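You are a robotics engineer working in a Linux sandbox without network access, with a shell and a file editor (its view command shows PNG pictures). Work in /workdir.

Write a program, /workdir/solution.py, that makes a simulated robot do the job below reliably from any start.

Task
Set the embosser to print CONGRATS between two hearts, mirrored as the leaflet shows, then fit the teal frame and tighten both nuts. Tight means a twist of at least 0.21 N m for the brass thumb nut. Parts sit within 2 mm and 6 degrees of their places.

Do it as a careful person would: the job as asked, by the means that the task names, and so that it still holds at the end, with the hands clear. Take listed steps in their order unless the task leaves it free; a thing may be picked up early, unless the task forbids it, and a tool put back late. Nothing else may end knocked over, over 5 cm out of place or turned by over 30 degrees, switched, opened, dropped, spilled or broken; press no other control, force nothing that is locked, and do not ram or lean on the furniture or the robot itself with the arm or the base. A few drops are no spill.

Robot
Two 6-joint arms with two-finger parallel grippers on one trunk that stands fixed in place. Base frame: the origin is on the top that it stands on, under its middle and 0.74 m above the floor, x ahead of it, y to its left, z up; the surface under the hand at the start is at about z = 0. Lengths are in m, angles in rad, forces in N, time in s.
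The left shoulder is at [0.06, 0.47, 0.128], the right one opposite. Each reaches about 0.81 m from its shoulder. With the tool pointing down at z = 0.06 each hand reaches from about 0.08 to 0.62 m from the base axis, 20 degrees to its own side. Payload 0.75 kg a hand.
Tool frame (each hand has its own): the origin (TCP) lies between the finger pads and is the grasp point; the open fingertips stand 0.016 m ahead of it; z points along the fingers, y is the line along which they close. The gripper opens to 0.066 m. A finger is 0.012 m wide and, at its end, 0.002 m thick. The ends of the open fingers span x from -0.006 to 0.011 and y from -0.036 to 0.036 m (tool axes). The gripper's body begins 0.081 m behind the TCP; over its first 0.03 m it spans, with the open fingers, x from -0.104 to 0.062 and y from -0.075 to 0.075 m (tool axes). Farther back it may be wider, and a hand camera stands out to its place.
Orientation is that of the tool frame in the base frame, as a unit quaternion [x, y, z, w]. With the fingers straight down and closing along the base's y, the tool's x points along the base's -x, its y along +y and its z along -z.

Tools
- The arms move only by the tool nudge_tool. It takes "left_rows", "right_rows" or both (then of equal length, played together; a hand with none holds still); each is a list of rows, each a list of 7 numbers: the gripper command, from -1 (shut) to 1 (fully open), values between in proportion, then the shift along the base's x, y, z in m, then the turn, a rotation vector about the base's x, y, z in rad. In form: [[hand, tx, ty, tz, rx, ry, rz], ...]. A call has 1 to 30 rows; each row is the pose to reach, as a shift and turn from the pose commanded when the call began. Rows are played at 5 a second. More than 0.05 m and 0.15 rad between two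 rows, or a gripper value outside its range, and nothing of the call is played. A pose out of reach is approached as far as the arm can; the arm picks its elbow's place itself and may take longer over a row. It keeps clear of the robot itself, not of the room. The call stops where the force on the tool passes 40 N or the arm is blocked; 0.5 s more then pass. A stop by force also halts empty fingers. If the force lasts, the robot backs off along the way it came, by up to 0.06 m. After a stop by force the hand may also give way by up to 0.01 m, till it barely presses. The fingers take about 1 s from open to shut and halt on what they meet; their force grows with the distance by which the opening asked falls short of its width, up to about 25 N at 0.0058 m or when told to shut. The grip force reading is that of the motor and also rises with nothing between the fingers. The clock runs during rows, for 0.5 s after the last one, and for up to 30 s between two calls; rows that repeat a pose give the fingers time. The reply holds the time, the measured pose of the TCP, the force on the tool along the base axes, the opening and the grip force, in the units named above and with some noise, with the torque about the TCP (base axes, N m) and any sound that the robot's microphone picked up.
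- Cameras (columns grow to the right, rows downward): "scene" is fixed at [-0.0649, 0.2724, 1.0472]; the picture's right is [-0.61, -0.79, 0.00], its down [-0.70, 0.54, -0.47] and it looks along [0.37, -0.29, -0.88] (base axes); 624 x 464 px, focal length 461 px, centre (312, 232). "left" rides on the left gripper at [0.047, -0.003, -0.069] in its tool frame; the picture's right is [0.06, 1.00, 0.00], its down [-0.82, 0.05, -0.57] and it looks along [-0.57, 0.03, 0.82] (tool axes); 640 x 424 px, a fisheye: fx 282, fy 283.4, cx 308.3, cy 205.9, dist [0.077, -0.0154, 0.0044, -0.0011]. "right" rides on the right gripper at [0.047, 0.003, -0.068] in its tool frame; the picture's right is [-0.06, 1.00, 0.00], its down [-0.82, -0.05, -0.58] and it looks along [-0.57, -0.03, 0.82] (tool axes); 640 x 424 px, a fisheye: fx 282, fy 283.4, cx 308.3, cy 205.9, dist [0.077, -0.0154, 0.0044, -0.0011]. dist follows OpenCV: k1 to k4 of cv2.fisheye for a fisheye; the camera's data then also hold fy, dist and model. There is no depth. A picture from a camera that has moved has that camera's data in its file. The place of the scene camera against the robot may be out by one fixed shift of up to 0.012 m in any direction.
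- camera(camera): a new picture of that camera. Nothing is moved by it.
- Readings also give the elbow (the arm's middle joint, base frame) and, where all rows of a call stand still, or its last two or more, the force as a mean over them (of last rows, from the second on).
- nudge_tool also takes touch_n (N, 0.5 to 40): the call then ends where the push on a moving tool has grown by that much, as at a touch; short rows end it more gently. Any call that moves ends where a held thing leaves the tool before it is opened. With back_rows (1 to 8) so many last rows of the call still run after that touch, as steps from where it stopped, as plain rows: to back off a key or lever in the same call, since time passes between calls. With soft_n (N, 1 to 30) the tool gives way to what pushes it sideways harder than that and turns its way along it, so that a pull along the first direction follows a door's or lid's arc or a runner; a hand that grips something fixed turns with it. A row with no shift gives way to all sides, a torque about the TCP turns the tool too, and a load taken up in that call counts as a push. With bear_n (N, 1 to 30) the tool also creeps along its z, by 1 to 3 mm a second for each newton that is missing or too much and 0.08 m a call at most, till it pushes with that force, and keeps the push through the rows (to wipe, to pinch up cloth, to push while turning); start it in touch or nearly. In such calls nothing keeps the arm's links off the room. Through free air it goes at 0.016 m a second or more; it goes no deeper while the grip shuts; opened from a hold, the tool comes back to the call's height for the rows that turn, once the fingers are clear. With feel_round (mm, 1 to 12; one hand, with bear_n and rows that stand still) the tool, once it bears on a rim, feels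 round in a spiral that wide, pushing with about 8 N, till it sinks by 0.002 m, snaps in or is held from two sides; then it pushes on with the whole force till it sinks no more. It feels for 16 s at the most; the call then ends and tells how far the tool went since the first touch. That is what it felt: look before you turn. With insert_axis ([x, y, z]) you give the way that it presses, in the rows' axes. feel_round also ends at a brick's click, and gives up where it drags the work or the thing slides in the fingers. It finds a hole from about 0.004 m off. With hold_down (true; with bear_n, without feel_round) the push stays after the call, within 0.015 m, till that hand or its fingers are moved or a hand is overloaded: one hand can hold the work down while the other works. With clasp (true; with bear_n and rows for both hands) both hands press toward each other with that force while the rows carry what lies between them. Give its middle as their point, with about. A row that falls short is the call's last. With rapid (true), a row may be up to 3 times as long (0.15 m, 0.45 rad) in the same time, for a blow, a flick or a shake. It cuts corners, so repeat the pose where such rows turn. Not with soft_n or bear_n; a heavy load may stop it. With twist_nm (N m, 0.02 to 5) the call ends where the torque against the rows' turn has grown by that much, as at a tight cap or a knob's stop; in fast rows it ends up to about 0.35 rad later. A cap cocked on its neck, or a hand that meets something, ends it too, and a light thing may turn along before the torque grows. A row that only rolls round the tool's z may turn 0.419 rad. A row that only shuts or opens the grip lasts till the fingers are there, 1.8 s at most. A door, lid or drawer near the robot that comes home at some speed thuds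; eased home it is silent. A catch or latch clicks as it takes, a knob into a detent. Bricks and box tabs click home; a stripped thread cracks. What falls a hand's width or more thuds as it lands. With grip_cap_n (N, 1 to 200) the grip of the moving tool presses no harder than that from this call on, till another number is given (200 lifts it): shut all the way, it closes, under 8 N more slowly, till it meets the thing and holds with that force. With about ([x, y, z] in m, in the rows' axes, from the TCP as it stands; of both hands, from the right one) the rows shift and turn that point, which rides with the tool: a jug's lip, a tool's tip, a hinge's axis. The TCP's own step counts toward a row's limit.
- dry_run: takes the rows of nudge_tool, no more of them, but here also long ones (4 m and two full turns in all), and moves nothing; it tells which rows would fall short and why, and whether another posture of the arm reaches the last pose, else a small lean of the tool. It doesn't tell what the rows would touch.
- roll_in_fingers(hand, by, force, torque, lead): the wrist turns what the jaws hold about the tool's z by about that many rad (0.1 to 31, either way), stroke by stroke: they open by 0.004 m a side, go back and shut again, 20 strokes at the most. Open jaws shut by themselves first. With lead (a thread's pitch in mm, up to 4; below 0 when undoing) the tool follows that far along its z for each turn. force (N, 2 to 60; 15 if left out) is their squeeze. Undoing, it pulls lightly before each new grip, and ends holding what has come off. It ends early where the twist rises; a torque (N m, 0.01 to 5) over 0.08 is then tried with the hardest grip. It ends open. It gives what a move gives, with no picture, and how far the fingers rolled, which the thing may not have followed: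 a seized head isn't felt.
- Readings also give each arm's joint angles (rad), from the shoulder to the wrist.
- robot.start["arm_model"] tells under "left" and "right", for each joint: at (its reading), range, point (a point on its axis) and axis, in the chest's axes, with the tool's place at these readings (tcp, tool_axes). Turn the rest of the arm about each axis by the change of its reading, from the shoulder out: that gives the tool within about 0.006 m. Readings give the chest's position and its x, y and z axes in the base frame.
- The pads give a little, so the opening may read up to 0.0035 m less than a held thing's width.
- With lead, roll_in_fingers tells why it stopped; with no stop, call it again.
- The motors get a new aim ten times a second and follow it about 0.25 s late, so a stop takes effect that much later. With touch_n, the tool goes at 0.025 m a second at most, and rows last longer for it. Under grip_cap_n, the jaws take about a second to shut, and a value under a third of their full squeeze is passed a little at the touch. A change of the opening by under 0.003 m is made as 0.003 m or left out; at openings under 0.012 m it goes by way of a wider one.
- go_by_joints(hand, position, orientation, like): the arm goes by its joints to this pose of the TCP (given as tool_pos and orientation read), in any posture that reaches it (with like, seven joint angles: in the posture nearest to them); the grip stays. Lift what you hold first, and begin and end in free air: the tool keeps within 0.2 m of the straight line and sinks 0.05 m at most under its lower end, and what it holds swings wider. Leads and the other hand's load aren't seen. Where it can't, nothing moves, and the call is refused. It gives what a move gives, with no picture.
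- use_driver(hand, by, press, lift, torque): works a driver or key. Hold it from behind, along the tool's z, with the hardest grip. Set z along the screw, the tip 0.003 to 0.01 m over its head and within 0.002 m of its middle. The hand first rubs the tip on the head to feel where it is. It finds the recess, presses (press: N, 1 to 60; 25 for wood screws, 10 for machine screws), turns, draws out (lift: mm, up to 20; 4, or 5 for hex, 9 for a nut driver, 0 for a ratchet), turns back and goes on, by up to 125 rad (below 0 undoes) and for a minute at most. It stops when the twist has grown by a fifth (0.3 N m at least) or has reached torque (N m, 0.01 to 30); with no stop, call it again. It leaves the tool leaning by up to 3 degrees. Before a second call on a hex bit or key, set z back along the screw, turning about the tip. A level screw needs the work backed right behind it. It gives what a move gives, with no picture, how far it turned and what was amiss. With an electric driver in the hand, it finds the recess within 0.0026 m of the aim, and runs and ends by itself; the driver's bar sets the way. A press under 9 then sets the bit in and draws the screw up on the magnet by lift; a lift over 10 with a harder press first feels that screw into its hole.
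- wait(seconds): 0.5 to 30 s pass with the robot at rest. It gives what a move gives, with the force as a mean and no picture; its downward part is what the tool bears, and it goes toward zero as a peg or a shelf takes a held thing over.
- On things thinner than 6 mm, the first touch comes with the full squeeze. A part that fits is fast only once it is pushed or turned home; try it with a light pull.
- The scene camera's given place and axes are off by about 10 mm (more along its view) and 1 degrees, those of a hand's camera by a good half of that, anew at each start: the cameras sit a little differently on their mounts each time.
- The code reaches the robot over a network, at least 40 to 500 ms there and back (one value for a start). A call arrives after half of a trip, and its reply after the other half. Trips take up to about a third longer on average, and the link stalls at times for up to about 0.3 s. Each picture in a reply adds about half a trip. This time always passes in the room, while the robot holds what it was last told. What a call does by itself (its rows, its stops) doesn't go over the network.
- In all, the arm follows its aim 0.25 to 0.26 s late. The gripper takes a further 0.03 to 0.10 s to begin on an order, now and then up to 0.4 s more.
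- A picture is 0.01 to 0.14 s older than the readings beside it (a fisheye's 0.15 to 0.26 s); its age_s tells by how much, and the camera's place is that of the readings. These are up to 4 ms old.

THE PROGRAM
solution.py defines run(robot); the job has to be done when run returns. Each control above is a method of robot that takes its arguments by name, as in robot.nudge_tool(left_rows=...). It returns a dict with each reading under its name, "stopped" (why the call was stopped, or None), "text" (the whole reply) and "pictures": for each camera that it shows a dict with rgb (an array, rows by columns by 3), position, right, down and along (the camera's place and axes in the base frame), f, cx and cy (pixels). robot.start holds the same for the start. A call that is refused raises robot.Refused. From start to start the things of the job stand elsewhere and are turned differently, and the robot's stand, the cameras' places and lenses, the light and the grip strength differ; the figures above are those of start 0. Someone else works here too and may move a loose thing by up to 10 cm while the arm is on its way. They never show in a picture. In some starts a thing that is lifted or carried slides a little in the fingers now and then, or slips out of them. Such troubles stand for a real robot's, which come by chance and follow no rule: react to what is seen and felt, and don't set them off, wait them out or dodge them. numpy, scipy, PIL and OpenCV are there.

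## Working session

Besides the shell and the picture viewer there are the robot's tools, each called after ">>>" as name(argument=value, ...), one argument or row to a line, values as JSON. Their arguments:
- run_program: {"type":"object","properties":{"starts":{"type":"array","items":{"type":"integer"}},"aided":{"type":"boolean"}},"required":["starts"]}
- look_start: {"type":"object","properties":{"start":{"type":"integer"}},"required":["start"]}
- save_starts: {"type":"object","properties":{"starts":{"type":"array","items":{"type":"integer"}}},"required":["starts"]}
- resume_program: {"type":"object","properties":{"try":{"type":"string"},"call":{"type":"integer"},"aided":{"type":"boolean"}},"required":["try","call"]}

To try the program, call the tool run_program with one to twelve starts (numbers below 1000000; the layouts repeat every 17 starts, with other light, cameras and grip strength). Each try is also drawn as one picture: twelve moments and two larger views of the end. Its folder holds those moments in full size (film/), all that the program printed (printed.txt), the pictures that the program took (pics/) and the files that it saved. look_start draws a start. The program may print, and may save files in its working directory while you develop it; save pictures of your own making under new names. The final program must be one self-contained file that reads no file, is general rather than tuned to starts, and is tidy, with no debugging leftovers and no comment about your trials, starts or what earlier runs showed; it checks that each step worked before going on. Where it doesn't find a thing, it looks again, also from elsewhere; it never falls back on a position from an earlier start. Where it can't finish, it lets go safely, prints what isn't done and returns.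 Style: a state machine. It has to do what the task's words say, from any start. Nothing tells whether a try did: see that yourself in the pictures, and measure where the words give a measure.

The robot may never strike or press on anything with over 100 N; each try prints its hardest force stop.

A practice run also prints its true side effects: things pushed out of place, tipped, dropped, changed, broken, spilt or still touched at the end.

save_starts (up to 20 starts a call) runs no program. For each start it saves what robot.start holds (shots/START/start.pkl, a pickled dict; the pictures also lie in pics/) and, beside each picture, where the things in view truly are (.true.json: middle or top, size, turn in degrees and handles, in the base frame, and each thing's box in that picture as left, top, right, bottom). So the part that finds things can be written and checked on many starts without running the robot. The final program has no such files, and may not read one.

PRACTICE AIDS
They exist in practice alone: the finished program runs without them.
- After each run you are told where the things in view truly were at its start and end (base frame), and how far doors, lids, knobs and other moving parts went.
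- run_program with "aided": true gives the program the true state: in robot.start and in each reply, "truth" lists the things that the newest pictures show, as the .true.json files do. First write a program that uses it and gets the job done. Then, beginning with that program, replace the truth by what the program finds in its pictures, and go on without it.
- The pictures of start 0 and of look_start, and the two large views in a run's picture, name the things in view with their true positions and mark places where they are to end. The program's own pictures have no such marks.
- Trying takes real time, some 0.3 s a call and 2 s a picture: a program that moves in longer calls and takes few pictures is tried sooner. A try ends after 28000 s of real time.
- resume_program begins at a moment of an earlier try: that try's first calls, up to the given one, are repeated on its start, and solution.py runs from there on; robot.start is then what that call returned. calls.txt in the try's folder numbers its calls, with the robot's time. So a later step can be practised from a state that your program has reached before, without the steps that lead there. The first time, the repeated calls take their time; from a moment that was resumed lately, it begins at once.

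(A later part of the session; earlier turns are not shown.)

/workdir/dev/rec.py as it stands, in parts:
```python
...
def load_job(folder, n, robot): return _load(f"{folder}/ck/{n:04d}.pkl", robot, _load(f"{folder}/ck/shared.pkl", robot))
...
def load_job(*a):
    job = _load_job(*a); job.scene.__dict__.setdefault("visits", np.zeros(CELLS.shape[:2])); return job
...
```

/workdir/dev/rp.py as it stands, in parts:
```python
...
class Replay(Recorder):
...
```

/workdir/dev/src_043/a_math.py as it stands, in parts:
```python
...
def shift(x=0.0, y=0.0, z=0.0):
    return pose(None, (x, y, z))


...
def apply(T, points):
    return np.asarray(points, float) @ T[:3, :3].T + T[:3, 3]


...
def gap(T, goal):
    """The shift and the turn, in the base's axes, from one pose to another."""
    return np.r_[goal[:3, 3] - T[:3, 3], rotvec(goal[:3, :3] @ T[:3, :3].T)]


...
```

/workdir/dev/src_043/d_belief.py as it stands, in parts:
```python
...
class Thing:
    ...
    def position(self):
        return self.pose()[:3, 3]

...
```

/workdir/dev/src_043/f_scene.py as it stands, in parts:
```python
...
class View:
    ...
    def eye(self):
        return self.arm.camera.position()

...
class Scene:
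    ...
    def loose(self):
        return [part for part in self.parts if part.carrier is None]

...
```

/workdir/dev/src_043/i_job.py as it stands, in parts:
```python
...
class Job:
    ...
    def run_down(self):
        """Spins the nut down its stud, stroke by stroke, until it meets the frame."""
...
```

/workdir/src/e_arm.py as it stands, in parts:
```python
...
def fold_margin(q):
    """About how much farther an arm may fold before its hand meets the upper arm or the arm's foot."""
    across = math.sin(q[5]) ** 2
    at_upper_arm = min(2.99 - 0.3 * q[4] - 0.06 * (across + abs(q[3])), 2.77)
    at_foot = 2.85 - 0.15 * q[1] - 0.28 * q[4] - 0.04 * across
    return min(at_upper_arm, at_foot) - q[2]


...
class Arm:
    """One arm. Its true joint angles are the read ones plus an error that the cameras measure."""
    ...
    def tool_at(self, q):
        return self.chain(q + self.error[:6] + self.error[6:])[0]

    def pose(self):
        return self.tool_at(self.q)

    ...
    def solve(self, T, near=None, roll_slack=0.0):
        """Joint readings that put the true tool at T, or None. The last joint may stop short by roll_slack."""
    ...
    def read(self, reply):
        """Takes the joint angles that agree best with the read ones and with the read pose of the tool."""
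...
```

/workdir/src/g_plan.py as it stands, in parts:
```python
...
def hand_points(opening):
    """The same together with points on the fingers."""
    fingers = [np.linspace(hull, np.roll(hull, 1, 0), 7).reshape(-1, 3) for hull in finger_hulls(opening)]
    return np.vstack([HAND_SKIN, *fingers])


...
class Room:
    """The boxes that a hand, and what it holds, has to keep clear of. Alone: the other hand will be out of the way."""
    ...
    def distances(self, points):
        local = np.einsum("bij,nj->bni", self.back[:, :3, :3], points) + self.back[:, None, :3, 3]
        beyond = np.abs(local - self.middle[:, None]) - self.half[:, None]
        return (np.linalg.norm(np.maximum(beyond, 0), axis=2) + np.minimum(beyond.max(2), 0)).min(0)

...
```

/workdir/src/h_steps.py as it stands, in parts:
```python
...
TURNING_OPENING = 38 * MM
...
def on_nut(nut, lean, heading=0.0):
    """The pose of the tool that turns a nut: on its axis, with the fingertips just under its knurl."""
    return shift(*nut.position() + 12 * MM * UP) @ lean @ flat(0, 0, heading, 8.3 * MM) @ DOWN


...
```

View /workdir/runs/044_start170/film.png

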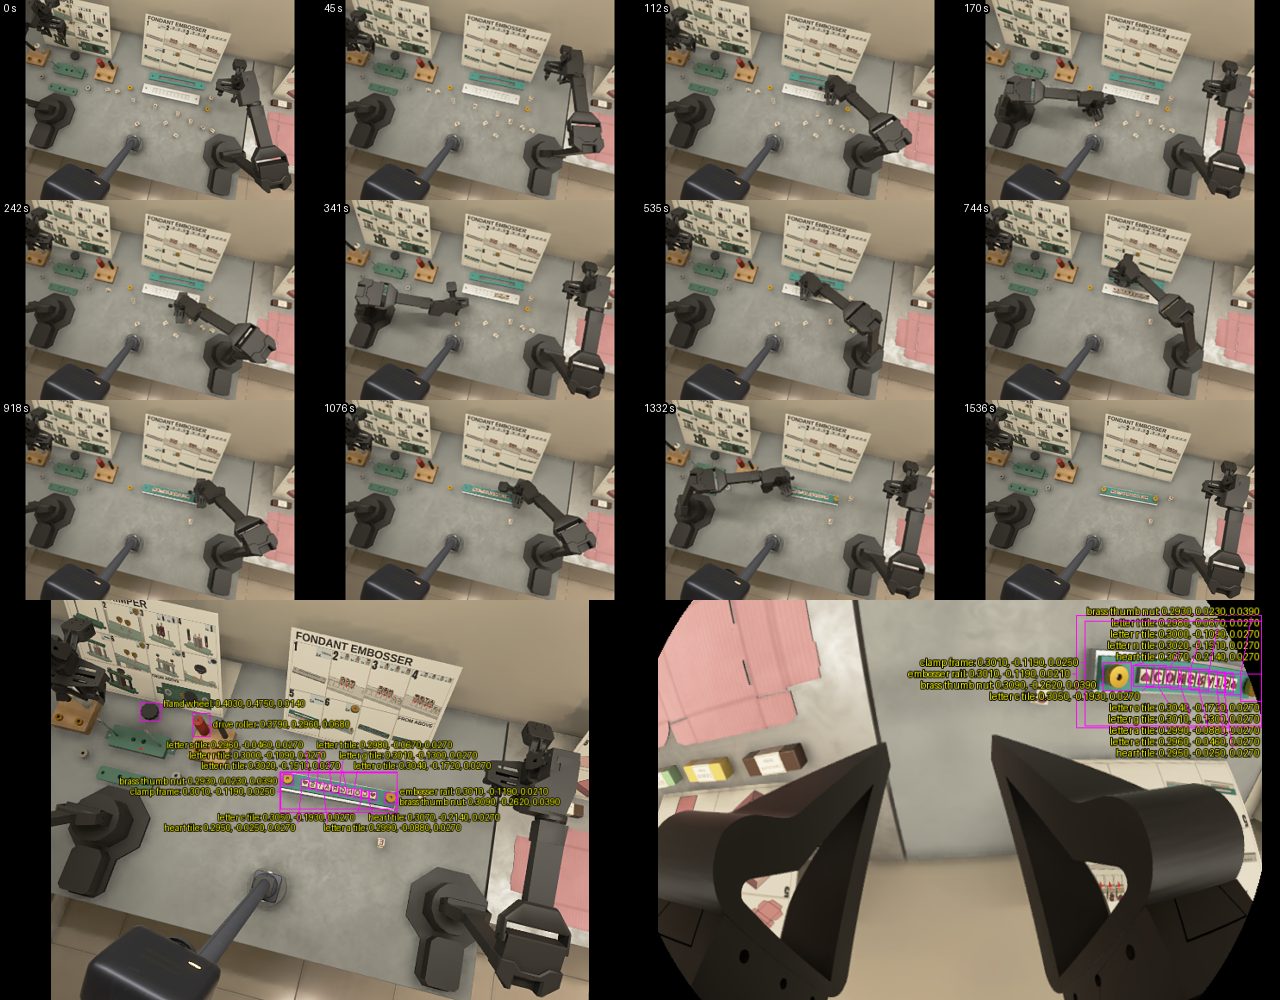

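```bash
cd /workdir; cat dev/rec.py | cut -c1-260; grep -n "" runs/044_start168/trace.txt | grep -i -E "RUN_DOWN|stroke|TIGHTEN" | cut -c1-200 | head -90
```

```text
# ---- development harness
import pickle, time, traceback, sys, os, io
np.set_printoptions(precision=1, suppress=True, linewidth=200)
class Recorder:
    def __init__(s, robot):
        s._r = robot; s.start = robot.start; s.Refused = robot.Refused; s.file = open("log.pkl", "wb"); s.note("start", {}, robot.start); s.t0 = time.time(); s.clock = 0; s.n = 0; s.now = robot.start.get("truth", [])
    def __getattr__(s, name):
        f = getattr(s._r, name)
        def call(**k):
            r = f(**k); s.clock = r.get("clock", s.clock); s.n += 1; s.last = r
            c = dict(r); c["pictures"] = {n: {**p, "rgb": cv2.imencode(".png", p["rgb"])[1]} for n, p in r.get("pictures", {}).items()}
            s.note(name, k, c)
            if time.time() - s.t0 > LIMIT * 60: raise TimeoutError("dev time limit")
            if r.get("truth"): s.now = r["truth"]
            return r
        return call
    def note(s, *e): pickle.dump(e, s.file); s.file.flush()
    def save(s): s.file.close()
class _P(pickle.Pickler):
    def persistent_id(s, o):
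        if isinstance(o, Recorder): return ("robot",)
        if isinstance(o, enum.Enum): return ("state", o.name)
        if isinstance(o, type) and globals().get(o.__name__) is o: return ("class", o.__name__)
        if id(o) in s.shared: return ("shared", s.shared[id(o)])
class _U(pickle.Unpickler):
    def persistent_load(s, p):
        return s.robot if p[0] == "robot" else State[p[1]] if p[0] == "state" else s.shared[p[1]] if p[0] == "shared" else globals()[p[1]]
def _shared(job): return [job.scene.glyphs, job.scene.templates, job.right.lens, job.left.lens] + [g.outline for g in job.scene.glyphs.values()]
def _dump(o, name, shared=()):
    p = _P(open(name, "wb")); p.shared = {id(x): i for i, x in enumerate(shared)}; p.dump(o)
def _load(name, robot, shared=()):
    u = _U(open(name, "rb")); u.robot = robot; u.shared = shared; return u.load()
def load_job(folder, n, robot): return _load(f"{folder}/ck/{n:04d}.pkl", robot, _load(f"{folder}/ck/shared.pkl", robot))
LOG = None
def say(*a): print(*a, file=LOG, flush=True)
def instrument(robot):
    obs = Scene.observe
    def observe(s, arm):
        v = obs(s, arm)
        _dump(JOB, f"ck/p{robot.n:04d}.pkl", _shared(JOB)) if os.environ.get("CKPICS") else None
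        say(f"   pic {robot.n}", arm.side, " ".join(f"{t.kind}:{f.count}/{len(f.error)}" + ("" if t in v.seen else "!") for t, f in v.attempts.items() if f), "parts", "".join(p.kind[0] if p not in v.seen else "[" + p.kind[0] + "]" for p in s.loose()),
            *(["held", pose_to_step(inv(JOB.grip.hold @ JOB.part.local) ) * 1e3] if JOB.holding() else []))
        return v
    Scene.observe = observe
    tj = Arm.turn_joints
    def turn_joints(s, step, joints):
        q = s.q; tj(s, step, joints)
        say(f"   turn {robot.n}", (step * 1e3)[joints], "got", (s.q - q) * 1e3, *(["at", pose_to_step(inv(JOB.place(0)) @ JOB.part.pose()) * 1e3] if JOB.holding() else []))
    Arm.turn_joints = turn_joints
    sk = Job.stroke
    def stroke(s, turn, pace, squeeze, twist):
        at = (inv(s.arm.pose()) @ s.part.pose())[:3, 3] * 1e3; r = sk(s, turn, pace, squeeze, twist)
        t = [x for x in robot.now if "nut" in x["name"] and np.linalg.norm(np.array(x["centre"][:2]) - s.part.position()[:2]) < .04] + [x for x in robot.now if "rail" in x["name"]]
        say(f"   stroke {robot.n}", turn, twist, r, at, "h %.2f" % (s.height() * 1e3), *(["yaw", (t[0]["yaw"] - t[1]["yaw"]) % 360, t[0]["centre"][2], t[1]["centre"][:2], t[1]["yaw"]] if len(t) == 2 else []))
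        return r
    Job.stroke = stroke
    for st in State:
        name = st.name.lower()
        if not hasattr(Job, name): continue
        def wrapped(s, f=getattr(Job, name), name=name):
            _dump(s, f"ck/{robot.n:04d}.pkl", _shared(s)) if not os.path.exists(f"ck/{robot.n:04d}.pkl") else None
            t = time.process_time(); say(f"{robot.n} t={robot.clock:.0f} {name}", s.step.name if s.step else "", s.arm.side)
            try: r = f(s)
            except Interrupted as e: say("   STOP", str(e)[:100]); raise
            if name == "choose" and r is State.APPROACH: say("   grip", s.grip.arm.side, s.part.position() * 1e3, "direct", s.grip.direct, "cost %.1f" % s.grip.cost, "open", s.grip.opening, "q", [round(float(x), 2) for x in s.grip.q], "cpu %.1f" % (time.proces
            if name == "grasp": say("   opening", s.arm.opening)
            if name == "verify": say("   done", bool(s.step.part), pose_to_step(inv(s.place(0)) @ s.part.pose()) * 1e3)
            return r
        setattr(Job, name, wrapped)
def run(robot):
    global JOB, LOG
    robot = Recorder(robot); os.makedirs("ck", exist_ok=True); LOG = open("trace.txt", "w")
    try:
        if RESUME: JOB = load_job(*RESUME, robot); robot.n = RESUME[1]
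        else: JOB = Job(robot)
        _dump(_shared(JOB), "ck/shared.pkl"); instrument(robot)
        (globals().get("experiment") or Job.run)(JOB)
        print("errors", [a.error[:6] / DEG for a in JOB.scene.arms], "clock", robot.clock)
    except Exception: traceback.print_exc(file=sys.stdout)
    finally: robot.save()
RESUME = None; LIMIT = 75; cv2.setNumThreads(1)
_load_job = load_job
def load_job(*a):
    job = _load_job(*a); job.scene.__dict__.setdefault("visits", np.zeros(CELLS.shape[:2])); return job
_load_job2 = load_job
def load_job(*a):
    job = _load_job2(*a)
    for s in job.steps: s.__dict__.setdefault("screwed", False)
    return job
273:301 t=660 run_down the right nut right
276:   stroke 310 0.6000000000000001 0.1 False [-0.3  0.6 19.4] h 5.39
278:   stroke 314 0.6000000000000001 0.1 False [-0.   0.3 19.9] h 5.12
280:   stroke 318 0.6000000000000001 0.1 False [ 0.2  0.8 20. ] h 4.81
282:   stroke 322 0.6000000000000001 0.1 False [ 0.5  0.6 20.2] h 4.58
284:   stroke 326 0.6000000000000001 0.1 False [ 0.1  0.6 20.2] h 4.25
286:   stroke 330 0.6000000000000001 0.1 False [ 0.3  0.5 20.3] h 4.00
288:   stroke 334 0.6000000000000001 0.1 False [ 0.3  0.7 20.3] h 3.71
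290:   stroke 338 0.6000000000000001 0.1 False [ 0.6  0.7 20.4] h 3.64
292:   stroke 342 0.6000000000000001 0.1 False [ 0.3  0.4 20.3] h 3.48
294:   stroke 346 0.6000000000000001 0.1 False [-0.   0.4 20.4] h 3.37
296:   stroke 350 0.6000000000000001 0.1 False [ 0.   0.6 20.6] h 3.18
298:   stroke 354 0.6000000000000001 0.1 False [ 0.1  0.4 20.5] h 3.07
300:   stroke 358 0.6000000000000001 0.1 False [ 0.1 -0.  20.5] h 2.90
302:   stroke 362 0.6000000000000001 0.1 False [-0.3  0.1 20.6] h 2.82
304:   stroke 366 0.6000000000000001 0.1 False [ 0.3  0.8 20.6] h 2.73
306:   stroke 370 0.6000000000000001 0.1 False [ 0.5  0.4 20.7] h 2.57
308:   stroke 374 0.6000000000000001 0.1 False [ 0.   0.5 20.3] h 2.45
310:   stroke 378 0.6000000000000001 0.1 False [ 0.1  0.1 20.5] h 2.32
312:   stroke 382 0.6000000000000001 0.1 False [ 0.3  0.6 20.6] h 2.11
314:   stroke 386 0.6000000000000001 0.1 False [ 0.1  0.4 20.7] h 1.98
316:   stroke 390 0.6000000000000001 0.1 False [ 0.3  0.1 20.8] h 1.99
318:   stroke 394 0.6000000000000001 0.1 False [-0.   0.9 20.6] h 1.86
320:   stroke 398 0.6000000000000001 0.1 False [-0.4  0.8 20.4] h 1.76
322:   stroke 402 0.6000000000000001 0.1 False [-0.6  0.7 20.6] h 1.66
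324:   stroke 406 0.6000000000000001 0.1 False [-0.4  0.4 20.8] h 1.47
326:   stroke 410 0.6000000000000001 0.1 False [ 0.   0.7 20.6] h 1.40
328:   stroke 414 0.6000000000000001 0.1 False [-0.   0.4 20.5] h 1.25
330:   stroke 418 0.6000000000000001 0.1 False [ 0.5  0.5 20.5] h 1.13
332:   stroke 422 0.6000000000000001 0.1 False [ 0.1  1.2 20.4] h 1.02
334:   stroke 426 0.6000000000000001 0.1 False [-0.2  0.7 20.4] h 0.94
336:   stroke 430 0.6000000000000001 0.1 False [-0.6  1.1 20.4] h 0.86
338:   stroke 434 0.6000000000000001 0.1 False [-0.3  0.6 20.5] h 0.86
340:   stroke 438 0.6000000000000001 0.1 False [-0.2  0.8 20.4] h 0.82
342:   stroke 442 0.6000000000000001 0.1 False [-0.9  0.9 20.6] h 0.80
344:   stroke 446 0.6000000000000001 0.1 False [-0.1  1.2 20.6] h 0.72
346:   stroke 452 0.6000000000000001 0.1 False [ 0.9  0.9 21. ] h 0.79
348:   stroke 456 0.6000000000000001 0.1 False [ 0.4  0.8 20.9] h 0.74
350:   stroke 460 0.6000000000000001 0.1 False [ 0.9  0.8 20.7] h 0.68
352:   stroke 464 0.6000000000000001 0.1 False [ 0.8  0.8 20.8] h 0.69
354:   stroke 468 0.6000000000000001 0.1 False [ 0.3  1.3 20.9] h 0.61
356:   stroke 476 0.6000000000000001 0.1 False [-1.5  0.7 20.2] h 0.59
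358:   stroke 480 0.6000000000000001 0.1 False [-0.6  0.9 20.3] h 0.60
360:   stroke 484 0.6000000000000001 0.1 False [ 0.1  1.1 20.1] h 0.63
362:   stroke 490 0.6000000000000001 0.1 False [ 0.7  1.3 20.2] h 0.50
364:   stroke 494 0.6000000000000001 0.1 False [ 0.2  1.3 20.3] h 0.39
366:   stroke 500 0.6000000000000001 0.1 False [ 0.8  1.5 20.3] h 0.27
368:   stroke 506 0.6000000000000001 0.1 False [ 0.2  1.1 20.4] h 0.08
370:   stroke 510 0.6000000000000001 0.1 False [ 0.   0.6 20.3] h -0.13
372:   stroke 514 0.6000000000000001 0.1 False [ 0.5  0.9 20.3] h -0.26
374:   stroke 518 0.6000000000000001 0.1 False [ 0.3  1.1 20.4] h -0.29
376:   stroke 522 0.6000000000000001 0.1 False [ 0.7  1.  20.3] h -0.47
378:   stroke 526 0.6000000000000001 0.1 False [ 0.2  1.  20.2] h -0.49
380:   stroke 538 0.6000000000000001 0.1 False [ 1.4  2.2 20.7] h -0.67
382:   stroke 550 0.6000000000000001 0.1 False [ 1.1  2.4 20. ] h -0.76
384:   stroke 562 0.6000000000000001 0.1 False [ 1.4  2.8 20.1] h -0.92
386:   stroke 574 0.6000000000000001 0.1 False [ 0.4  2.2 20.3] h -1.06
388:   stroke 586 0.6000000000000001 0.1 False [-0.3  2.4 20.3] h -1.04
390:   stroke 598 0.6000000000000001 0.1 False [ 1.2  2.3 20.2] h -1.09
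392:   stroke 610 0.6000000000000001 0.1 False [-2.6  2.7 20.3] h -1.20
394:   stroke 622 0.6000000000000001 0.1 False [ 0.3  2.8 19.9] h -1.26
396:   stroke 634 0.6000000000000001 0.1 False [ 1.2  2.7 20.1] h -1.41
398:   stroke 646 0.6000000000000001 0.1 False [-0.2  2.9 20.5] h -1.46
400:   stroke 658 0.6000000000000001 0.1 False [ 0.2  2.4 19.9] h -1.63
402:   stroke 670 0.6000000000000001 0.1 False [-0.6  2.6 20.6] h -1.72
404:   stroke 682 0.6000000000000001 0.1 False [-0.2  2.7 20.2] h -1.81
406:   stroke 694 0.6000000000000001 0.1 False [ 0.1  2.7 20.9] h -1.89
408:   stroke 706 0.6000000000000001 0.1 True [ 0.5  3.3 19.9] h -1.90
409:706 t=1299 tighten the right nut right
411:   stroke 712 0.6 0.4 False [ 2.4 -0.2 19.1] h -1.95
413:   stroke 716 0.6 0.4 False [ 2.4  0.7 19.3] h -1.92
415:   stroke 720 0.6 0.4 False [ 2.5  0.3 19.3] h -1.92
417:   stroke 724 0.6 0.4 False [ 2.   0.6 19.4] h -1.87
419:   stroke 728 0.6 0.4 False [ 2.1  1.  19.4] h -1.88
421:   stroke 732 0.6 0.4 False [ 2.   0.8 19.4] h -1.89
423:   stroke 736 0.6 0.4 False [ 2.1  0.7 19.4] h -1.93
425:   stroke 740 0.6 0.28 True [ 2.4  0.8 19.5] h -1.94
448:762 t=1442 run_down the left nut right
451:   stroke 774 3.0 0.1 False [-0.6  1.  19.8] h 4.69
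453:   stroke 778 3.0 0.1 False [-0.1  0.5 20.1] h 3.88
455:   stroke 782 3.0 0.1 False [ 0.4  0.4 20.3] h 3.16
457:   stroke 786 3.0 0.1 False [ 0.6  1.  20.3] h 2.49
459:   stroke 790 3.0 0.1 False [ 0.   0.5 20.6] h 1.83
461:   stroke 794 3.0 0.1 False [ 0.2  1.3 20.8] h 1.25
463:   stroke 798 3.0 0.1 False [ 1.1  0.2 20.9] h 0.54
465:   stroke 802 2.2 0.1 False [ 0.4  0.2 20.8] h 0.10
467:   stroke 806 2.2 0.1 False [-0.4  0.7 20.7] h -0.24
469:   stroke 810 2.2 0.1 False [-0.3 -0.1 20.5] h -0.46
471:   stroke 814 2.2 0.1 False [-0.6  0.5 20.7] h -0.65
473:   stroke 818 2.2 0.1 False [ 0.4 -0.2 20.6] h -0.96
```

```bash
cd /workdir; cat dev/rp.py | cut -c1-220 | head -60; for d in runs/04[0-4]_start*; do s=${d##*start}; if [ $((s % 17)) = 15 ]; then echo $d $(grep stroke $d/trace.txt | awk '{print $3}' | cut -c1-4 | uniq -c | tr '\n' ' '); fi; done
```

```text
import re
exec(open('/workdir/dev/lib.py').read()); exec(open('/workdir/dev/rec.py').read())
def read_log(run):
    f=open(f'/workdir/runs/{run}/log.pkl','rb'); out=[]
    while True:
        try: e=pickle.load(f)
        except Exception: return out
        if isinstance(e,list): return e
        out.append(e)
class Done(BaseException): pass
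class Replay(Recorder):
    class Refused(Exception): pass
    def __init__(s, run, n=0, stop=10**9):
        s.log=read_log(run); s.start=s.log[0][2]; s.stop=stop; s.clock=0; s.now=[]
        m=re.findall(r'^RESUME *= *\(.*, *(\d+)\)',open(f'/workdir/runs/{run}/solution.py').read(),re.M); s.base=int(m[-1]) if m else 0; s.n=n
    def entry(s,n):
        name,k,r=s.log[n-s.base]; r=dict(r); r['pictures']={c:{**p,'rgb':cv2.imdecode(p['rgb'],1)} for c,p in r['pictures'].items()}; return name,k,r
    def __getattr__(s,name):
        def call(**k):
            s.n+=1
            if s.n>s.stop or s.n-s.base>=len(s.log): raise Done()
            nm,_,r=s.entry(s.n); assert nm==name,(s.n,nm,name); s.clock=r.get('clock',s.clock); s.now=r.get('truth',s.now); return r
        return call
def job_at(run,n):
    """the job's state just before call n is answered (n is a picture), by feeding readings"""
    cks=sorted(int(f[:4]) for f in os.listdir(f'/workdir/runs/{run}/ck') if f[0] in '01'); k=max(c for c in cks if c<n)
    R=REP.get(run) or REP.setdefault(run,Replay(run)); R.n=k; job=load_job(f'/workdir/runs/{run}',k,R)
    for i in range(k+1,n):
        nm,kw,r=R.entry(i); R.n=i
        if nm=='camera': R.n=i-1; job.scene.observe(job.right if kw['camera']=='right' else job.left)
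        else:
            for a in job.scene.arms: a.read(r) if a.side+'_rows' in kw or kw.get('hand')==a.side else None
    R.n=n-1
    return job,R,(job.right if R.entry(n)[1]['camera']=='right' else job.left)
REP={}
def show(run,n,sc=3,box=None,draw=True):
    job,R,arm=job_at(run,n); v=job.scene.observe(arm); im=big(R.entry(n)[2]['pictures'][arm.side]['rgb'],sc)
    if draw:
        for t,f in v.attempts.items(): drawfit(im,arm.lens,f,sc,{'rail':(255,128,0),'frame':(0,255,255)}.get(t.kind,(0,255,0)))
    if box: im=im[box[1]*sc:box[3]*sc,box[0]*sc:box[2]*sc].copy()
    return label(im,f'{run} {n}'),job,v
if __name__=='__main__':
    run=sys.argv[1]; sc=int(sys.argv[2]); box=eval(sys.argv[3]); cols=int(sys.argv[4])
    sheet([show(run,abs(int(n)),sc,box,int(n)>0)[0] for n in sys.argv[5:]],cols,'/workdir/dev/a.png')
runs/041_start117 20 2.0 8 0.6 7 3.0 8 2.2 8 0.6
runs/042_start134 10 3.0 4 2.2 8 0.6 7 3.0 8 2.2 8 0.6
runs/043_start151 33 1.20 8 0.6 6 3.0 10 2.2 8 0.6
runs/044_start168 67 0.60 8 0.6 7 3.0 8 2.2 8 0.6
```

```bash
cd /workdir; for d in runs/04[1-4]_start*; do echo ${d##*/} $(grep stroke $d/trace.txt | awk '{print $3}' | cut -c1-3 | uniq -c | awk '{printf "%sx%s ", $1, $2}'); done | grep -v -E "^\S+ [0-9]+x3.0 [0-9]+x2.2 [0-9]+x0.6 [0-9]+x3.0 [0-9]+x2.2 [0-9]+x0.6$"
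```

```text
041_start117 20x2.0 8x0.6 7x3.0 8x2.2 8x0.6
041_start121
041_start125
042_start131
043_start151 33x1.2 8x0.6 6x3.0 10x2.2 8x0.6
044_start168 75x0.6 7x3.0 8x2.2 8x0.6
```

```bash
cd /workdir; cat > dev/t102.py <<'E'
exec(open('/workdir/dev/rp.py').read())
for run in ('044_start168','043_start151','041_start117'):
    n=int([l for l in open(f'runs/{run}/trace.txt') if 'run_down' in l][0].split()[0])
    R=Replay(run); R.n=n; job=load_job(f'/workdir/runs/{run}',n,R); sc=job.scene; arm=job.right; nut=job.part
    for a in sc.arms: a.__dict__.setdefault('pressed',False)
    print(run,'nut',nut.position()*1e3,[(p.kind,p.position()*1e3) for p in sc.loose()],'leaflet',sc.leaflet.position()*1e3)
    print(' clutter',[(B[:2,3]*1e3,hi*1e3) for B,lo,hi in sc.clutter if B[1,3]<0])
    room=Room(sc,arm,[nut,sc.frame],alone=True); q=arm.solve(on_nut(nut,np.eye(4)),roll_slack=1); print(' q',np.round(q,2).tolist(), fold_margin(q))
    out=[]
    for roll in np.arange(-2.9,2.95,0.3):
        T=arm.tool_at(np.r_[q[:5],roll*arm.roll_way[5]]); pts=np.vstack([apply(U,hand_points(TURNING_OPENING)) for U in (T,shift(z=.02)@T)]); d=room.distances(pts); i=d.argmin()
        out.append('%.1f:%.0f@%s'%(roll,d[i]*1e3,(pts[i]*1e3).round().astype(int).tolist()))
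    print(' ',' '.join(out))
E
cat dev/lib.py | head -5; python3 dev/t102.py
```

```text
import glob,os,json,pickle,sys
exec(''.join(open(f).read() for f in sorted(glob.glob('/workdir/src/*.py'))))
np.set_printoptions(precision=3,suppress=True,linewidth=190)
_L={}
def lens_of(p):Traceback (most recent call last):
  File "/workdir/dev/t102.py", line 1, in <module>
    exec(open('/workdir/dev/rp.py').read())
    ~~~~^^^^^^^^^^^^^^^^^^^^^^^^^^^^^^^^^^^
  File "<string>", line 43, in <module>
IndexError: list index out of range
```

```bash
cd /workdir; sed -i "1s/.*/__name__='x'; exec(open('\/workdir\/dev\/rp.py').read())/" dev/t102.py; python3 dev/t102.py
```

```text
044_start168 nut [ 315.8 -398.1   36.7] [('nut', array([342.6,  40.8,   0.1])), ('E', array([ 189.8, -367.3,   -0.1])), ('P', array([ 346.4, -449.7,   -0.4])), ('A', array([ 343.4, -428.7,   12.6])), ('A', array([ 340.3, -414.4,   17.7])), ('A', array([ 336.9, -397.2,   28.1]))] leaflet [ 442.4 -240.6    5.1]
 clutter []
 q [0.24, -0.12, 2.32, 0.07, 0.96, 0.24] 0.2761717293638175
  -2.9:5@[326, -419, 41] -2.6:5@[331, -381, 41] -2.3:1@[336, -386, 41] -2.0:-5@[338, -393, 41] -1.7:-9@[337, -397, 41] -1.4:-7@[335, -398, 41] -1.1:-4@[334, -402, 41] -0.8:-2@[335, -405, 51] -0.5:3@[329, -412, 41] -0.2:7@[324, -415, 41] 0.1:11@[322, -417, 51] 0.4:10@[323, -379, 51] 0.7:5@[328, -382, 51] 1.0:0@[332, -386, 51] 1.3:-3@[335, -392, 51] 1.6:-6@[334, -395, 41] 1.9:-8@[336, -395, 41] 2.2:-8@[338, -398, 41] 2.5:-3@[338, -404, 41] 2.8:-3@[336, -410, 41]
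043_start151 nut [ 315.5 -397.8   37. ] [('nut', array([342.8,  40.4,   0.3])), ('E', array([ 189.5, -367.2,   -0.1])), ('P', array([ 345.8, -449.5,   -0.4])), ('A', array([277.4, 357.4,  -0. ])), ('A', array([ 338.5, -396.6,   28.8]))] leaflet [ 442.6 -242.9    3.7]
 clutter []
 q [0.24, -0.12, 2.32, 0.06, 0.96, 0.24] 0.27712148299484474
  -2.9:11@[325, -377, 41] -2.6:5@[331, -381, 41] -2.3:1@[335, -386, 41] -2.0:-5@[338, -392, 41] -1.7:-8@[338, -398, 41] -1.4:-6@[335, -399, 41] -1.1:-4@[334, -401, 41] -0.8:-1@[335, -404, 51] -0.5:5@[332, -410, 51] -0.2:10@[328, -414, 51] 0.1:14@[319, -416, 41] 0.4:11@[326, -378, 61] 0.7:6@[328, -382, 51] 1.0:-0@[332, -386, 51] 1.3:-4@[335, -391, 51] 1.6:-4@[334, -394, 41] 1.9:-6@[336, -393, 41] 2.2:-9@[339, -396, 41] 2.5:-3@[338, -403, 41] 2.8:4@[335, -410, 41]
041_start117 nut [ 316.3 -398.1   36.1] [('E', array([ 189.9, -367.4,   -0.2])), ('nut', array([342.9,  40.7,   0.3])), ('P', array([ 346.4, -449.9,   -0.2])), ('A', array([ 342.8, -425.3,   13.5])), ('A', array([ 340. , -413.3,   16.7]))] leaflet [ 443.6 -252.1    2. ]
 clutter []
 q [0.24, -0.12, 2.32, 0.07, 0.96, 0.24] 0.27706099856188926
  -2.9:3@[326, -419, 40] -2.6:10@[319, -421, 40] -2.3:13@[326, -382, 40] -2.0:10@[339, -393, 40] -1.7:3@[339, -400, 40] -1.4:-2@[338, -407, 40] -1.1:-2@[334, -413, 40] -0.8:-0@[333, -407, 40] -0.5:2@[329, -412, 40] -0.2:5@[325, -415, 40] 0.1:10@[323, -417, 50] 0.4:14@[320, -379, 40] 0.7:13@[325, -381, 40] 1.0:13@[330, -385, 40] 1.3:13@[333, -389, 40] 1.6:7@[335, -395, 40] 1.9:2@[335, -400, 40] 2.2:-1@[335, -404, 40] 2.5:-2@[336, -406, 40] 2.8:-2@[336, -410, 40]
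```

```bash
cd /workdir; grep -E "^ +pic|^[0-9]+ t=" runs/044_start168/trace.txt | sed -n '150,215p' | cut -c1-170 | sed -E 's/ (♥|C|O|N|G|R|A|T|S):[0-9]+\/[0-9]+//g'
```

```text
253 t=551 verify tile 10 (heart) right
   pic 254 right rail:135/137 frame:94/110 parts nEPnAA
254 t=551 choose tile 10 (heart) right
254 t=551 check tile 10 (heart) right
   pic 256 right rail:124/126 frame:53/53 parts nE[P]nAA
   pic 258 right rail:156/162 frame:49/49 parts nEPnAA
258 t=561 choose tile 10 (heart) right
258 t=561 approach the frame right
   pic 261 right rail:31/32 frame:86/86! parts nEPnAA
261 t=568 grasp the frame right
264 t=576 choose the frame right
264 t=576 carry the frame right
   pic 266 right rail:13/16 frame:82/82 parts nEPnAA held [-2.   0.   0.5  0.9 -0.4  4.3]
266 t=580 seat the frame right
   pic 268 right frame:82/82 parts nEPnAA held [-2.3  0.   0.5  1.5 -1.2  4.3]
   pic 272 right frame:82/82 parts nEPnAA held [ -2.1   0.    0.5   4.8 -30.3   4.7]
   pic 274 right frame:80/87 parts nEPnAA held [ -2.1   0.    0.6   6.4 -33.3   4.5]
274 t=590 release the frame right
278 t=599 verify the frame right
   pic 279 right rail:92/93 frame:73/78 parts nEPnAA[A]
279 t=599 choose the frame right
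279 t=599 approach the right nut right
   pic 283 right rail:11/11! frame:11/11! parts nEP[n]AAA
283 t=622 grasp the right nut right
287 t=631 choose the right nut right
287 t=631 carry the right nut right
   pic 291 right rail:64/81 frame:39/44 nut:32/36 parts nE[P]AAA held [-0.2 -0.2  0.2  8.1 -5.6 -0. ]
291 t=646 seat the right nut right
   pic 293 right rail:52/59 frame:45/46 nut:33/37 parts nEPAAA held [-0.1 -0.1  0.2 13.3 -8.5 -0. ]
   pic 297 right rail:49/49 frame:36/36 nut:31/37 parts nEPAAA held [-0.1 -0.   0.2 16.5 -9.5 -0. ]
297 t=655 release the right nut right
300 t=660 verify the right nut right
   pic 301 right rail:120/127 frame:67/67 nut:57/58 parts nE[P]AAA
301 t=660 choose the right nut right
301 t=660 run_down the right nut right
   pic 304 right rail:32/32 nut:59/66 parts nE[P]AAA
   pic 310 right rail:26/26 frame:10/11! nut:60/68 parts nE[P]AAA
   pic 314 right rail:26/26 frame:10/11! nut:60/68 parts nE[P]AAA
   pic 318 right rail:27/27 frame:11/12! nut:62/69 parts nE[P]AAA
   pic 322 right rail:28/28 frame:13/14! nut:60/68 parts nE[P]AAA
   pic 326 right rail:28/28 frame:12/15! nut:60/68 parts nE[P]AAA
   pic 330 right rail:28/29 frame:12/17! nut:61/68 parts nE[P]AAA
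   pic 334 right rail:29/30 frame:14/19! nut:59/68 parts nE[P]AAA
   pic 338 right rail:30/30 frame:14/21! nut:62/69 parts nE[P]AAA
   pic 342 right rail:31/31 frame:14/23! nut:62/69 parts nE[P]AAA
   pic 346 right rail:32/32 frame:13/23! nut:61/68 parts nE[P]AAA
   pic 350 right rail:33/33 frame:14/25! nut:59/69 parts nE[P]AAA
   pic 354 right rail:32/33 frame:17/27! nut:61/69 parts nE[P]AAA
   pic 358 right rail:32/33 frame:16/27! nut:61/68 parts nEPAAA
   pic 362 right rail:33/34 frame:17/28! nut:51/59 parts nEPAAA
   pic 366 right rail:34/35 frame:16/29! nut:52/59 parts nEPAAA
   pic 370 right rail:35/36 frame:21/31! nut:51/59 parts nEPAAA
   pic 374 right rail:34/36 frame:21/31! nut:51/59 parts nEPAAA
   pic 378 right rail:35/37 frame:22/33! nut:52/59 parts nEPAAA
   pic 382 right rail:34/38 frame:20/34! nut:50/60 parts nEPAAA
   pic 386 right rail:34/38 frame:23/35! nut:52/60 parts nEPAAA
   pic 390 right rail:35/38 frame:20/36! nut:51/60 parts nEPAAA
   pic 394 right rail:36/39 frame:23/37! nut:51/60 parts nEPAAA
   pic 398 right rail:39/40 frame:25/38! nut:51/59 parts nEPAAA
   pic 402 right rail:39/40 frame:24/38! nut:47/59 parts nEPAAA
   pic 406 right rail:39/40 frame:21/36! nut:48/59 parts nEPAAA
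   pic 410 right rail:39/40 frame:23/38! nut:51/59 parts nEPAAA
   pic 414 right rail:41/42 frame:22/38! nut:53/59 parts nEPAAA
   pic 418 right rail:40/42 frame:24/37! nut:53/59 parts nEPAAA
   pic 422 right rail:42/43 frame:25/41! nut:50/60 parts nEPAAA
   pic 426 right rail:45/46 frame:26/42! nut:51/60 parts nEPAAA
```

```bash
cd /workdir; grep -E "^ +pic" runs/044_start168/trace.txt | awk '{for(i=1;i<=NF;i++) if($i=="parts") print $2,$3,$(i+1)}' | awk '{s=$3; gsub(/[\[\]]/,"",s); if(s!=p) print; p=s}' | tail -14
cat > dev/t103.py <<'E'
__name__='x'; exec(open('/workdir/dev/rp.py').read())
# phantoms: loose parts at the last checkpoints of every run that are not E/P
for d in sorted(glob.glob('/workdir/runs/04[2-4]_start*')):
    run=os.path.basename(d); lines=[l for l in open(d+'/trace.txt') if ' pic ' in l]
    s=lines[-1].split('parts')[1].split()[0] if lines[-1].split('parts')[1].split() else ''
    s=re.sub(r'[\[\]]','',s)
    if sorted(s)!=['E','P']: print(run,s)
E
python3 dev/t103.py
```

```text
102 right nSRGETAPn♥A[A]
121 right n[S][R]ETAPn♥AA
129 right n[S]R[G]ETAPn♥AA
136 right nS[R]ETAPn♥AA
155 right nSETAPn♥AA
173 right nSETPn♥AA
192 right n[S]EPn♥AA
209 right nEPn♥AA
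227 left nEPnAA
237 right nEPn[♥]AA
244 right nEPnAA
279 right nEPnAA[A]
291 right nE[P]AAA
751 right EPAAA
042_start131 ESA♥GRPnTn♥
042_start133 PEn
042_start134 EPnA
043_start151 EPAA
044_start168 EPAAA
```

```bash
cd /workdir; grep -E "^ +pic" runs/044_start168/trace.txt | awk '{for(i=1;i<=NF;i++) if($i=="parts") print $2,$3,$(i+1)}' | head -36 | tail -24 | tr '\n' ';'; python3 dev/rp.py 044_start168 1 None 2 -102 -279 -301 -256
```

```text
28 left C[n]NSR♥GOETAPn♥;30 left [C][n]NSR[♥]GOETAPn[♥];32 left [C]nNSR♥GOETAPn[♥];36 right [C]n[N][S]R[♥]GOETAPn♥;42 right CnNSRG[O][E]TAPn♥;44 right CnNSRG[O][E]TAPn♥;53 right CnNSRG[O][E]TA[P]n♥;57 right [C]nNSRGOETAPn♥;65 right nNSRG[O][E]TAPn♥;67 right nNSRGO[E]TAPn♥;73 right nNSRG[O][E]TAPn♥;77 right n[N]SRG[O][E]TAPn♥;84 right nNSRGETAPn♥;86 right nNSRGETAPn♥[A];92 right nNSRGETA[P]n♥;95 right n[N]S[R]GETAPn♥;100 right nSRGETAPn♥[A];102 right nSRGETAPn♥A[A];108 right nSRGETAPn♥AA;115 right nSR[G][E]TAPn♥AA;121 right n[S][R]ETAPn♥AA;129 right n[S]R[G]ETAPn♥AA;136 right nS[R]ETAPn♥AA;138 right nSRETAPn♥AA;
```

View /workdir/dev/a.png

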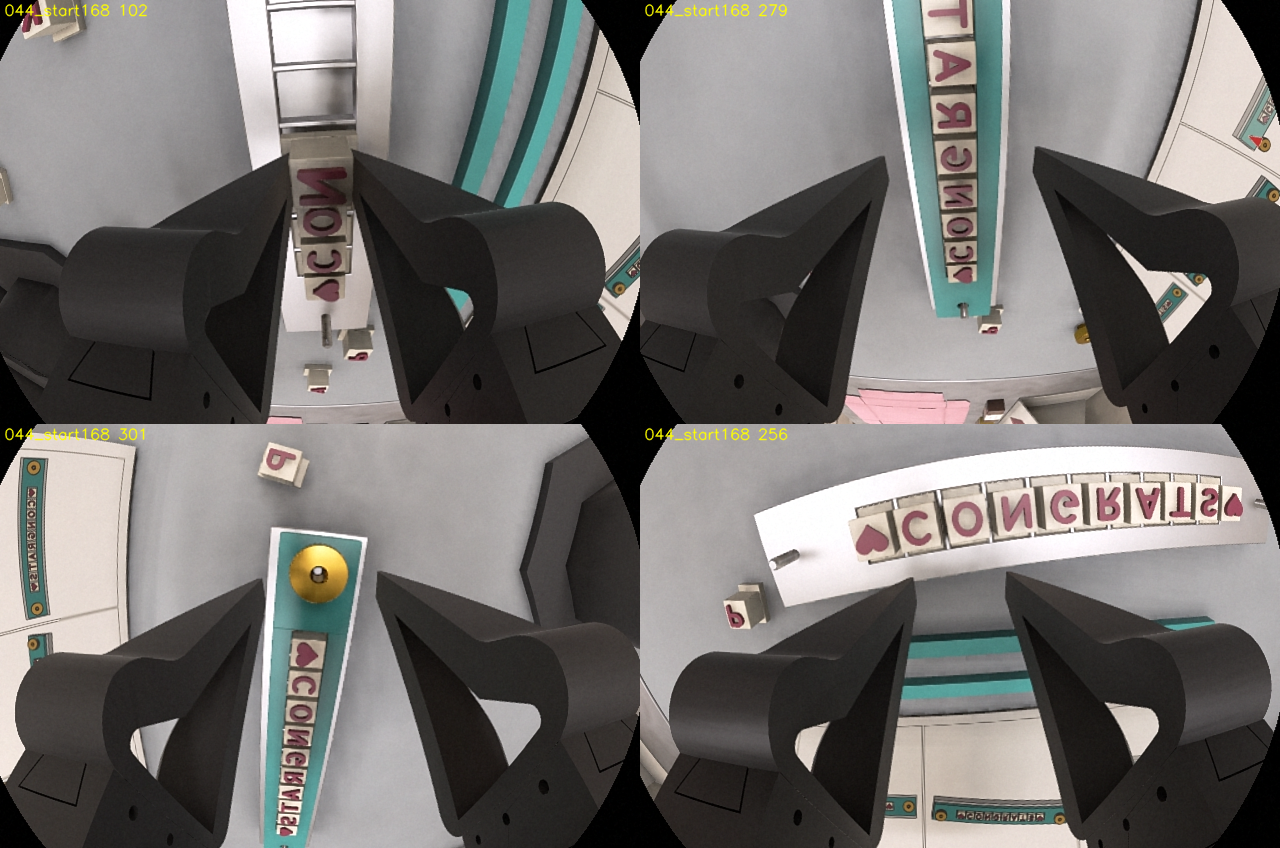

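```bash
cd /workdir; cat > dev/t104.py <<'E'
__name__='x'; exec(open('/workdir/dev/rp.py').read())
np.set_printoptions(precision=1,suppress=True,linewidth=200)
run='044_start168'; R=Replay(run); R.n=301; job=load_job(f'/workdir/runs/{run}',301,R); R.stop=552
g=Arm.glide
def glide(s,T,*a,**k):
    b=gap(s.pose(),T)*1e3; q=s.q; goal=s.solve(T,s.q); g(s,T,*a,**k)
    if R.n>495: print(R.n,'glide miss',b,'->',gap(s.pose(),T)*1e3,'want',(goal-q)*1e3,'got',(s.q-q)*1e3,'aim-q',(s.aim-s.q)*1e3)
Arm.glide=glide
rl=Arm.relax
def relax(s):
    q=s.q; rl(s)
    if R.n>495: print(R.n,'   relax',(s.q-q)*1e3,'at_rest',s.at_rest*1e3,'bias',s.drive.bias*1e3,'play',s.drive.play*1e3)
Arm.relax=relax
try: job.run_down()
except Done: pass
E
python3 dev/t104.py | cut -c1-250
```

```text
496    relax [-0.1  0.1 -0.3 -0.2 -3.5 -0. ] at_rest [5.5 2.  1.1 3.5 0.7 0.3] bias [ 0.7  1.4 -2.3 -0.8 -2.3  1.9] play [5.4 8.6 7.  1.6 1.5 4. ]
501 glide miss [-0.3  1.6  0.   2.1 -2.6  0. ] -> [-0.4  1.  -0.  -1.7 -2.7 -4.6] want [ 4.9 -1.6  1.7  1.7 -3.1  3.9] got [-0.7 -0.  -0.1  4.6 -0.8 -8.1] aim-q [ 11.6 -17.1  -0.4  -1.8  -6.1  17.7]
502    relax [ 0.4 -0.5  0.3 -0.9 -1.6  5.3] at_rest [ 6.3  1.5  1.3  3.9 -1.3 -4.3] bias [ 1.   1.4 -2.2 -1.3 -2.4  3.6] play [5.4 8.6 6.9 1.6 1.5 4.1]
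527 glide miss [ 0.   1.7  0.1  0.7 -6.3 -0. ] -> [-0.6  1.6 -0.5 -1.5  1.7 -0.9] want [ 6.7 -2.6  2.6 -1.2 -6.4  7.4] got [-0.4 -4.7  2.9 -0.  -6.5 -1.4] aim-q [ 13.6 -13.5  -2.4  -2.3  -3.6  16.4]
528    relax [ 0.1  0.4 -0.3 -1.4 -6.1  4. ] at_rest [ 8.5  2.4  0.9  5.3 -2.5 -2.8] bias [ 1.   1.6 -2.3 -1.3 -2.3  3.6] play [5.4 8.6 6.9 1.6 1.5 4.1]
529 glide miss [-1.9  1.4 -0.5 -2.   7.9  0. ] -> [-0.7  1.7  0.8  0.5 -0.8 -0.2] want [7.  1.7 0.2 0.1 6.3 6.9] got [ 0.2  4.9 -0.1 -0.3  4.3  0.2] aim-q [13.2 -1.3 -8.9 -0.7  1.2 14.4]
530    relax [-0.4  0.7  0.1  3.7 -6.4 -1.5] at_rest [ 8.5  2.4  0.9  5.3 -2.5 -2.8] bias [ 1.   1.4 -2.2 -1.3 -2.2  3.6] play [5.4 8.5 6.9 1.6 1.5 4.1]
531 glide miss [-1.8  1.   1.  -3.7  3.8  0. ] -> [-1.1  1.3 -0.3 -2.1  4.   0.3] want [ 7.2 -3.9  0.1 -3.3  8.4  9.2] got [ 0.5 -5.1  0.2 -2.1  5.1  2. ] aim-q [ 13.2 -14.2  -9.1  -4.    2.6  14.9]
532    relax [-0.4  0.1  0.5  0.1 -7.5 -0.3] at_rest [ 8.5  2.4  0.9  5.3 -2.5 -2.8] bias [ 1.   1.6 -2.3 -1.3 -2.   3.6] play [5.4 8.5 6.9 1.6 1.5 4.1]
533 glide miss [-2.4  1.1 -0.2 -4.1 10.8  0. ] -> [-1.9  1.8 -0.5 -0.9  8.   0.4] want [ 7.2  1.2 -0.5 -1.4 10.8  8. ] got [-0.3 -0.6 -0.4 -3.   4.5  1.9] aim-q [13.9 -4.9 -9.3  0.4  5.8 13.9]
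534    relax [ 0.   0.2 -0.1  0.1  0.7  0. ] at_rest [ 8.5  2.4  0.9  5.3 -2.5 -2.8] bias [ 1.   1.5 -2.4 -1.3 -1.6  3.6] play [5.4 8.5 7.  1.6 1.6 4.1]
539 glide miss [-2.   1.4 -0.5 -4.2  8.3  0. ] -> [-0.8  2.1  0.1 -0.4  0.5 -1.6] want [ 8.5  1.8 -0.1 -2.4  7.4 10. ] got [ 0.   2.2 -0.2 -2.1  6.5 -0.3] aim-q [15.   1.2 -9.2 -3.1  0.9 17.9]
540    relax [-0.2 -0.1  0.3 -0.5 -1.1  5.5] at_rest [ 9.6  2.1  1.1  1.9 -0.6  6.4] bias [ 1.   1.5 -2.4 -1.3 -1.5  3.6] play [5.4 8.5 7.  1.6 1.6 4.1]
541 glide miss [-0.9  2.2  0.1 -0.2  1.4  0. ] -> [-1.   2.2  0.2 -0.2  1.5  2. ] want [ 8.7 -0.3 -0.2  0.2  2.   8.6] got [-0.   0.3 -0.1 -0.  -0.3  2. ] aim-q [15.2 -7.5 -9.4 -1.   2.4 14.3]
542    relax [-0.3  0.3 -0.2  0.4 -3.7 -0.3] at_rest [ 9.6  2.1  1.1  1.9 -0.6  6.4] bias [ 1.   1.5 -2.4 -1.3 -1.5  3.6] play [5.4 8.5 7.  1.6 1.6 4.1]
543 glide miss [-1.7  2.   0.2 -1.4  4.9 -0. ] -> [-1.7  2.   0.2 -1.   4.8 -0.3] want [ 9.  -0.9  0.1 -0.1  6.   9.1] got [ 0.3 -0.1  0.1 -0.5  0.1  0.3] aim-q [15.2 -7.7 -9.4 -0.8  6.  16.5]
544    relax [0. 0. 0. 0. 0. 0.] at_rest [ 9.6  2.1  1.1  1.9 -0.6  6.4] bias [ 1.   1.5 -2.4 -1.3 -1.5  3.6] play [5.4 8.5 7.  1.6 1.6 4.1]
545 glide miss [-1.7  2.   0.2 -1.   4.8 -0. ] -> [-1.7  2.   0.2 -1.   4.8 -0. ] want [ 8.8 -0.8 -0.1  0.4  5.9  8.5] got [0. 0. 0. 0. 0. 0.] aim-q [15.2 -7.7 -9.4 -0.8  6.  16.2]
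546    relax [ 0.  -0.1  0.2  0.   0.1  0. ] at_rest [ 9.6  2.1  1.1  1.9 -0.6  6.4] bias [ 1.   1.5 -2.4 -1.3 -1.5  3.6] play [5.4 8.5 7.  1.6 1.6 4.1]
551 glide miss [-1.1  2.4  0.3 -0.6  3.4 -0. ] -> [-0.8  2.5  0.3 -0.   1.5  0.2] want [ 9.4  0.1 -1.4  0.4  4.6  9.1] got [-0.3  0.1 -0.1 -0.1  1.9 -0.1] aim-q [ 16.1  -6.8 -10.5  -0.7   2.8  16.9]
552    relax [ 0.2 -0.2  0.2 -0.5 -1.9 -0.7] at_rest [10.6  2.6  0.7  1.8 -1.5  5.4] bias [ 1.   1.5 -2.4 -1.3 -1.5  3.6] play [5.4 8.5 7.  1.6 1.6 4.1]
```

```bash
cd /workdir; grep -E "^[0-9]+ t=|STOP|grip" runs/044_start172/trace.txt | tail -42 | cut -c1-160
```

```text
357 t=798 choose tile 10 (heart) right
357 t=798 check tile 10 (heart) right
361 t=808 choose tile 10 (heart) right
   grip right [ 500.4 -186.1   -0.4] direct True cost 0.2 open 0.058 q [0.56, 0.7, 1.23, -0.04, 1.26, 2.13] cpu 0.1
361 t=808 approach the frame right
364 t=816 grasp the frame right
368 t=826 choose the frame right
368 t=826 carry the frame right
370 t=829 seat the frame right
378 t=842 release the frame right
382 t=852 verify the frame right
383 t=852 choose the frame right
   grip right [ 528.5 -465.     0.3] direct True cost 0.1 open 0.046 q [-0.0, 0.52, 1.55, -0.04, 1.13, 2.09] cpu 3.6
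383 t=852 approach the right nut right
386 t=862 grasp the right nut right
390 t=872 choose the right nut right
390 t=872 carry the right nut right
393 t=882 seat the right nut right
398 t=890 release the right nut right
401 t=896 verify the right nut right
402 t=896 choose the right nut right
402 t=896 run_down the right nut right
465 t=1078 tighten the right nut right
532 t=1269 choose the right nut right
   grip left [508.7  64.1   0.1] direct True cost 3.5 open 0.046 q [0.76, 0.9, 0.86, -0.02, 1.15, 0.07] cpu 3.0
532 t=1269 approach the left nut right
536 t=1285 grasp the left nut left
540 t=1295 choose the left nut left
540 t=1295 carry the left nut left
542 t=1298 seat the left nut left
545 t=1304 find_rail the left nut left
553 t=1320 choose the left nut left
553 t=1320 carry the left nut left
555 t=1326 seat the left nut left
577 t=1361 release the left nut left
580 t=1368 verify the left nut left
581 t=1368 choose the left nut left
581 t=1368 run_down the left nut left
696 t=1635 tighten the left nut right
751 t=1764 choose the left nut right
751 t=1764 check the left nut right
756 t=1778 finish the left nut right
```

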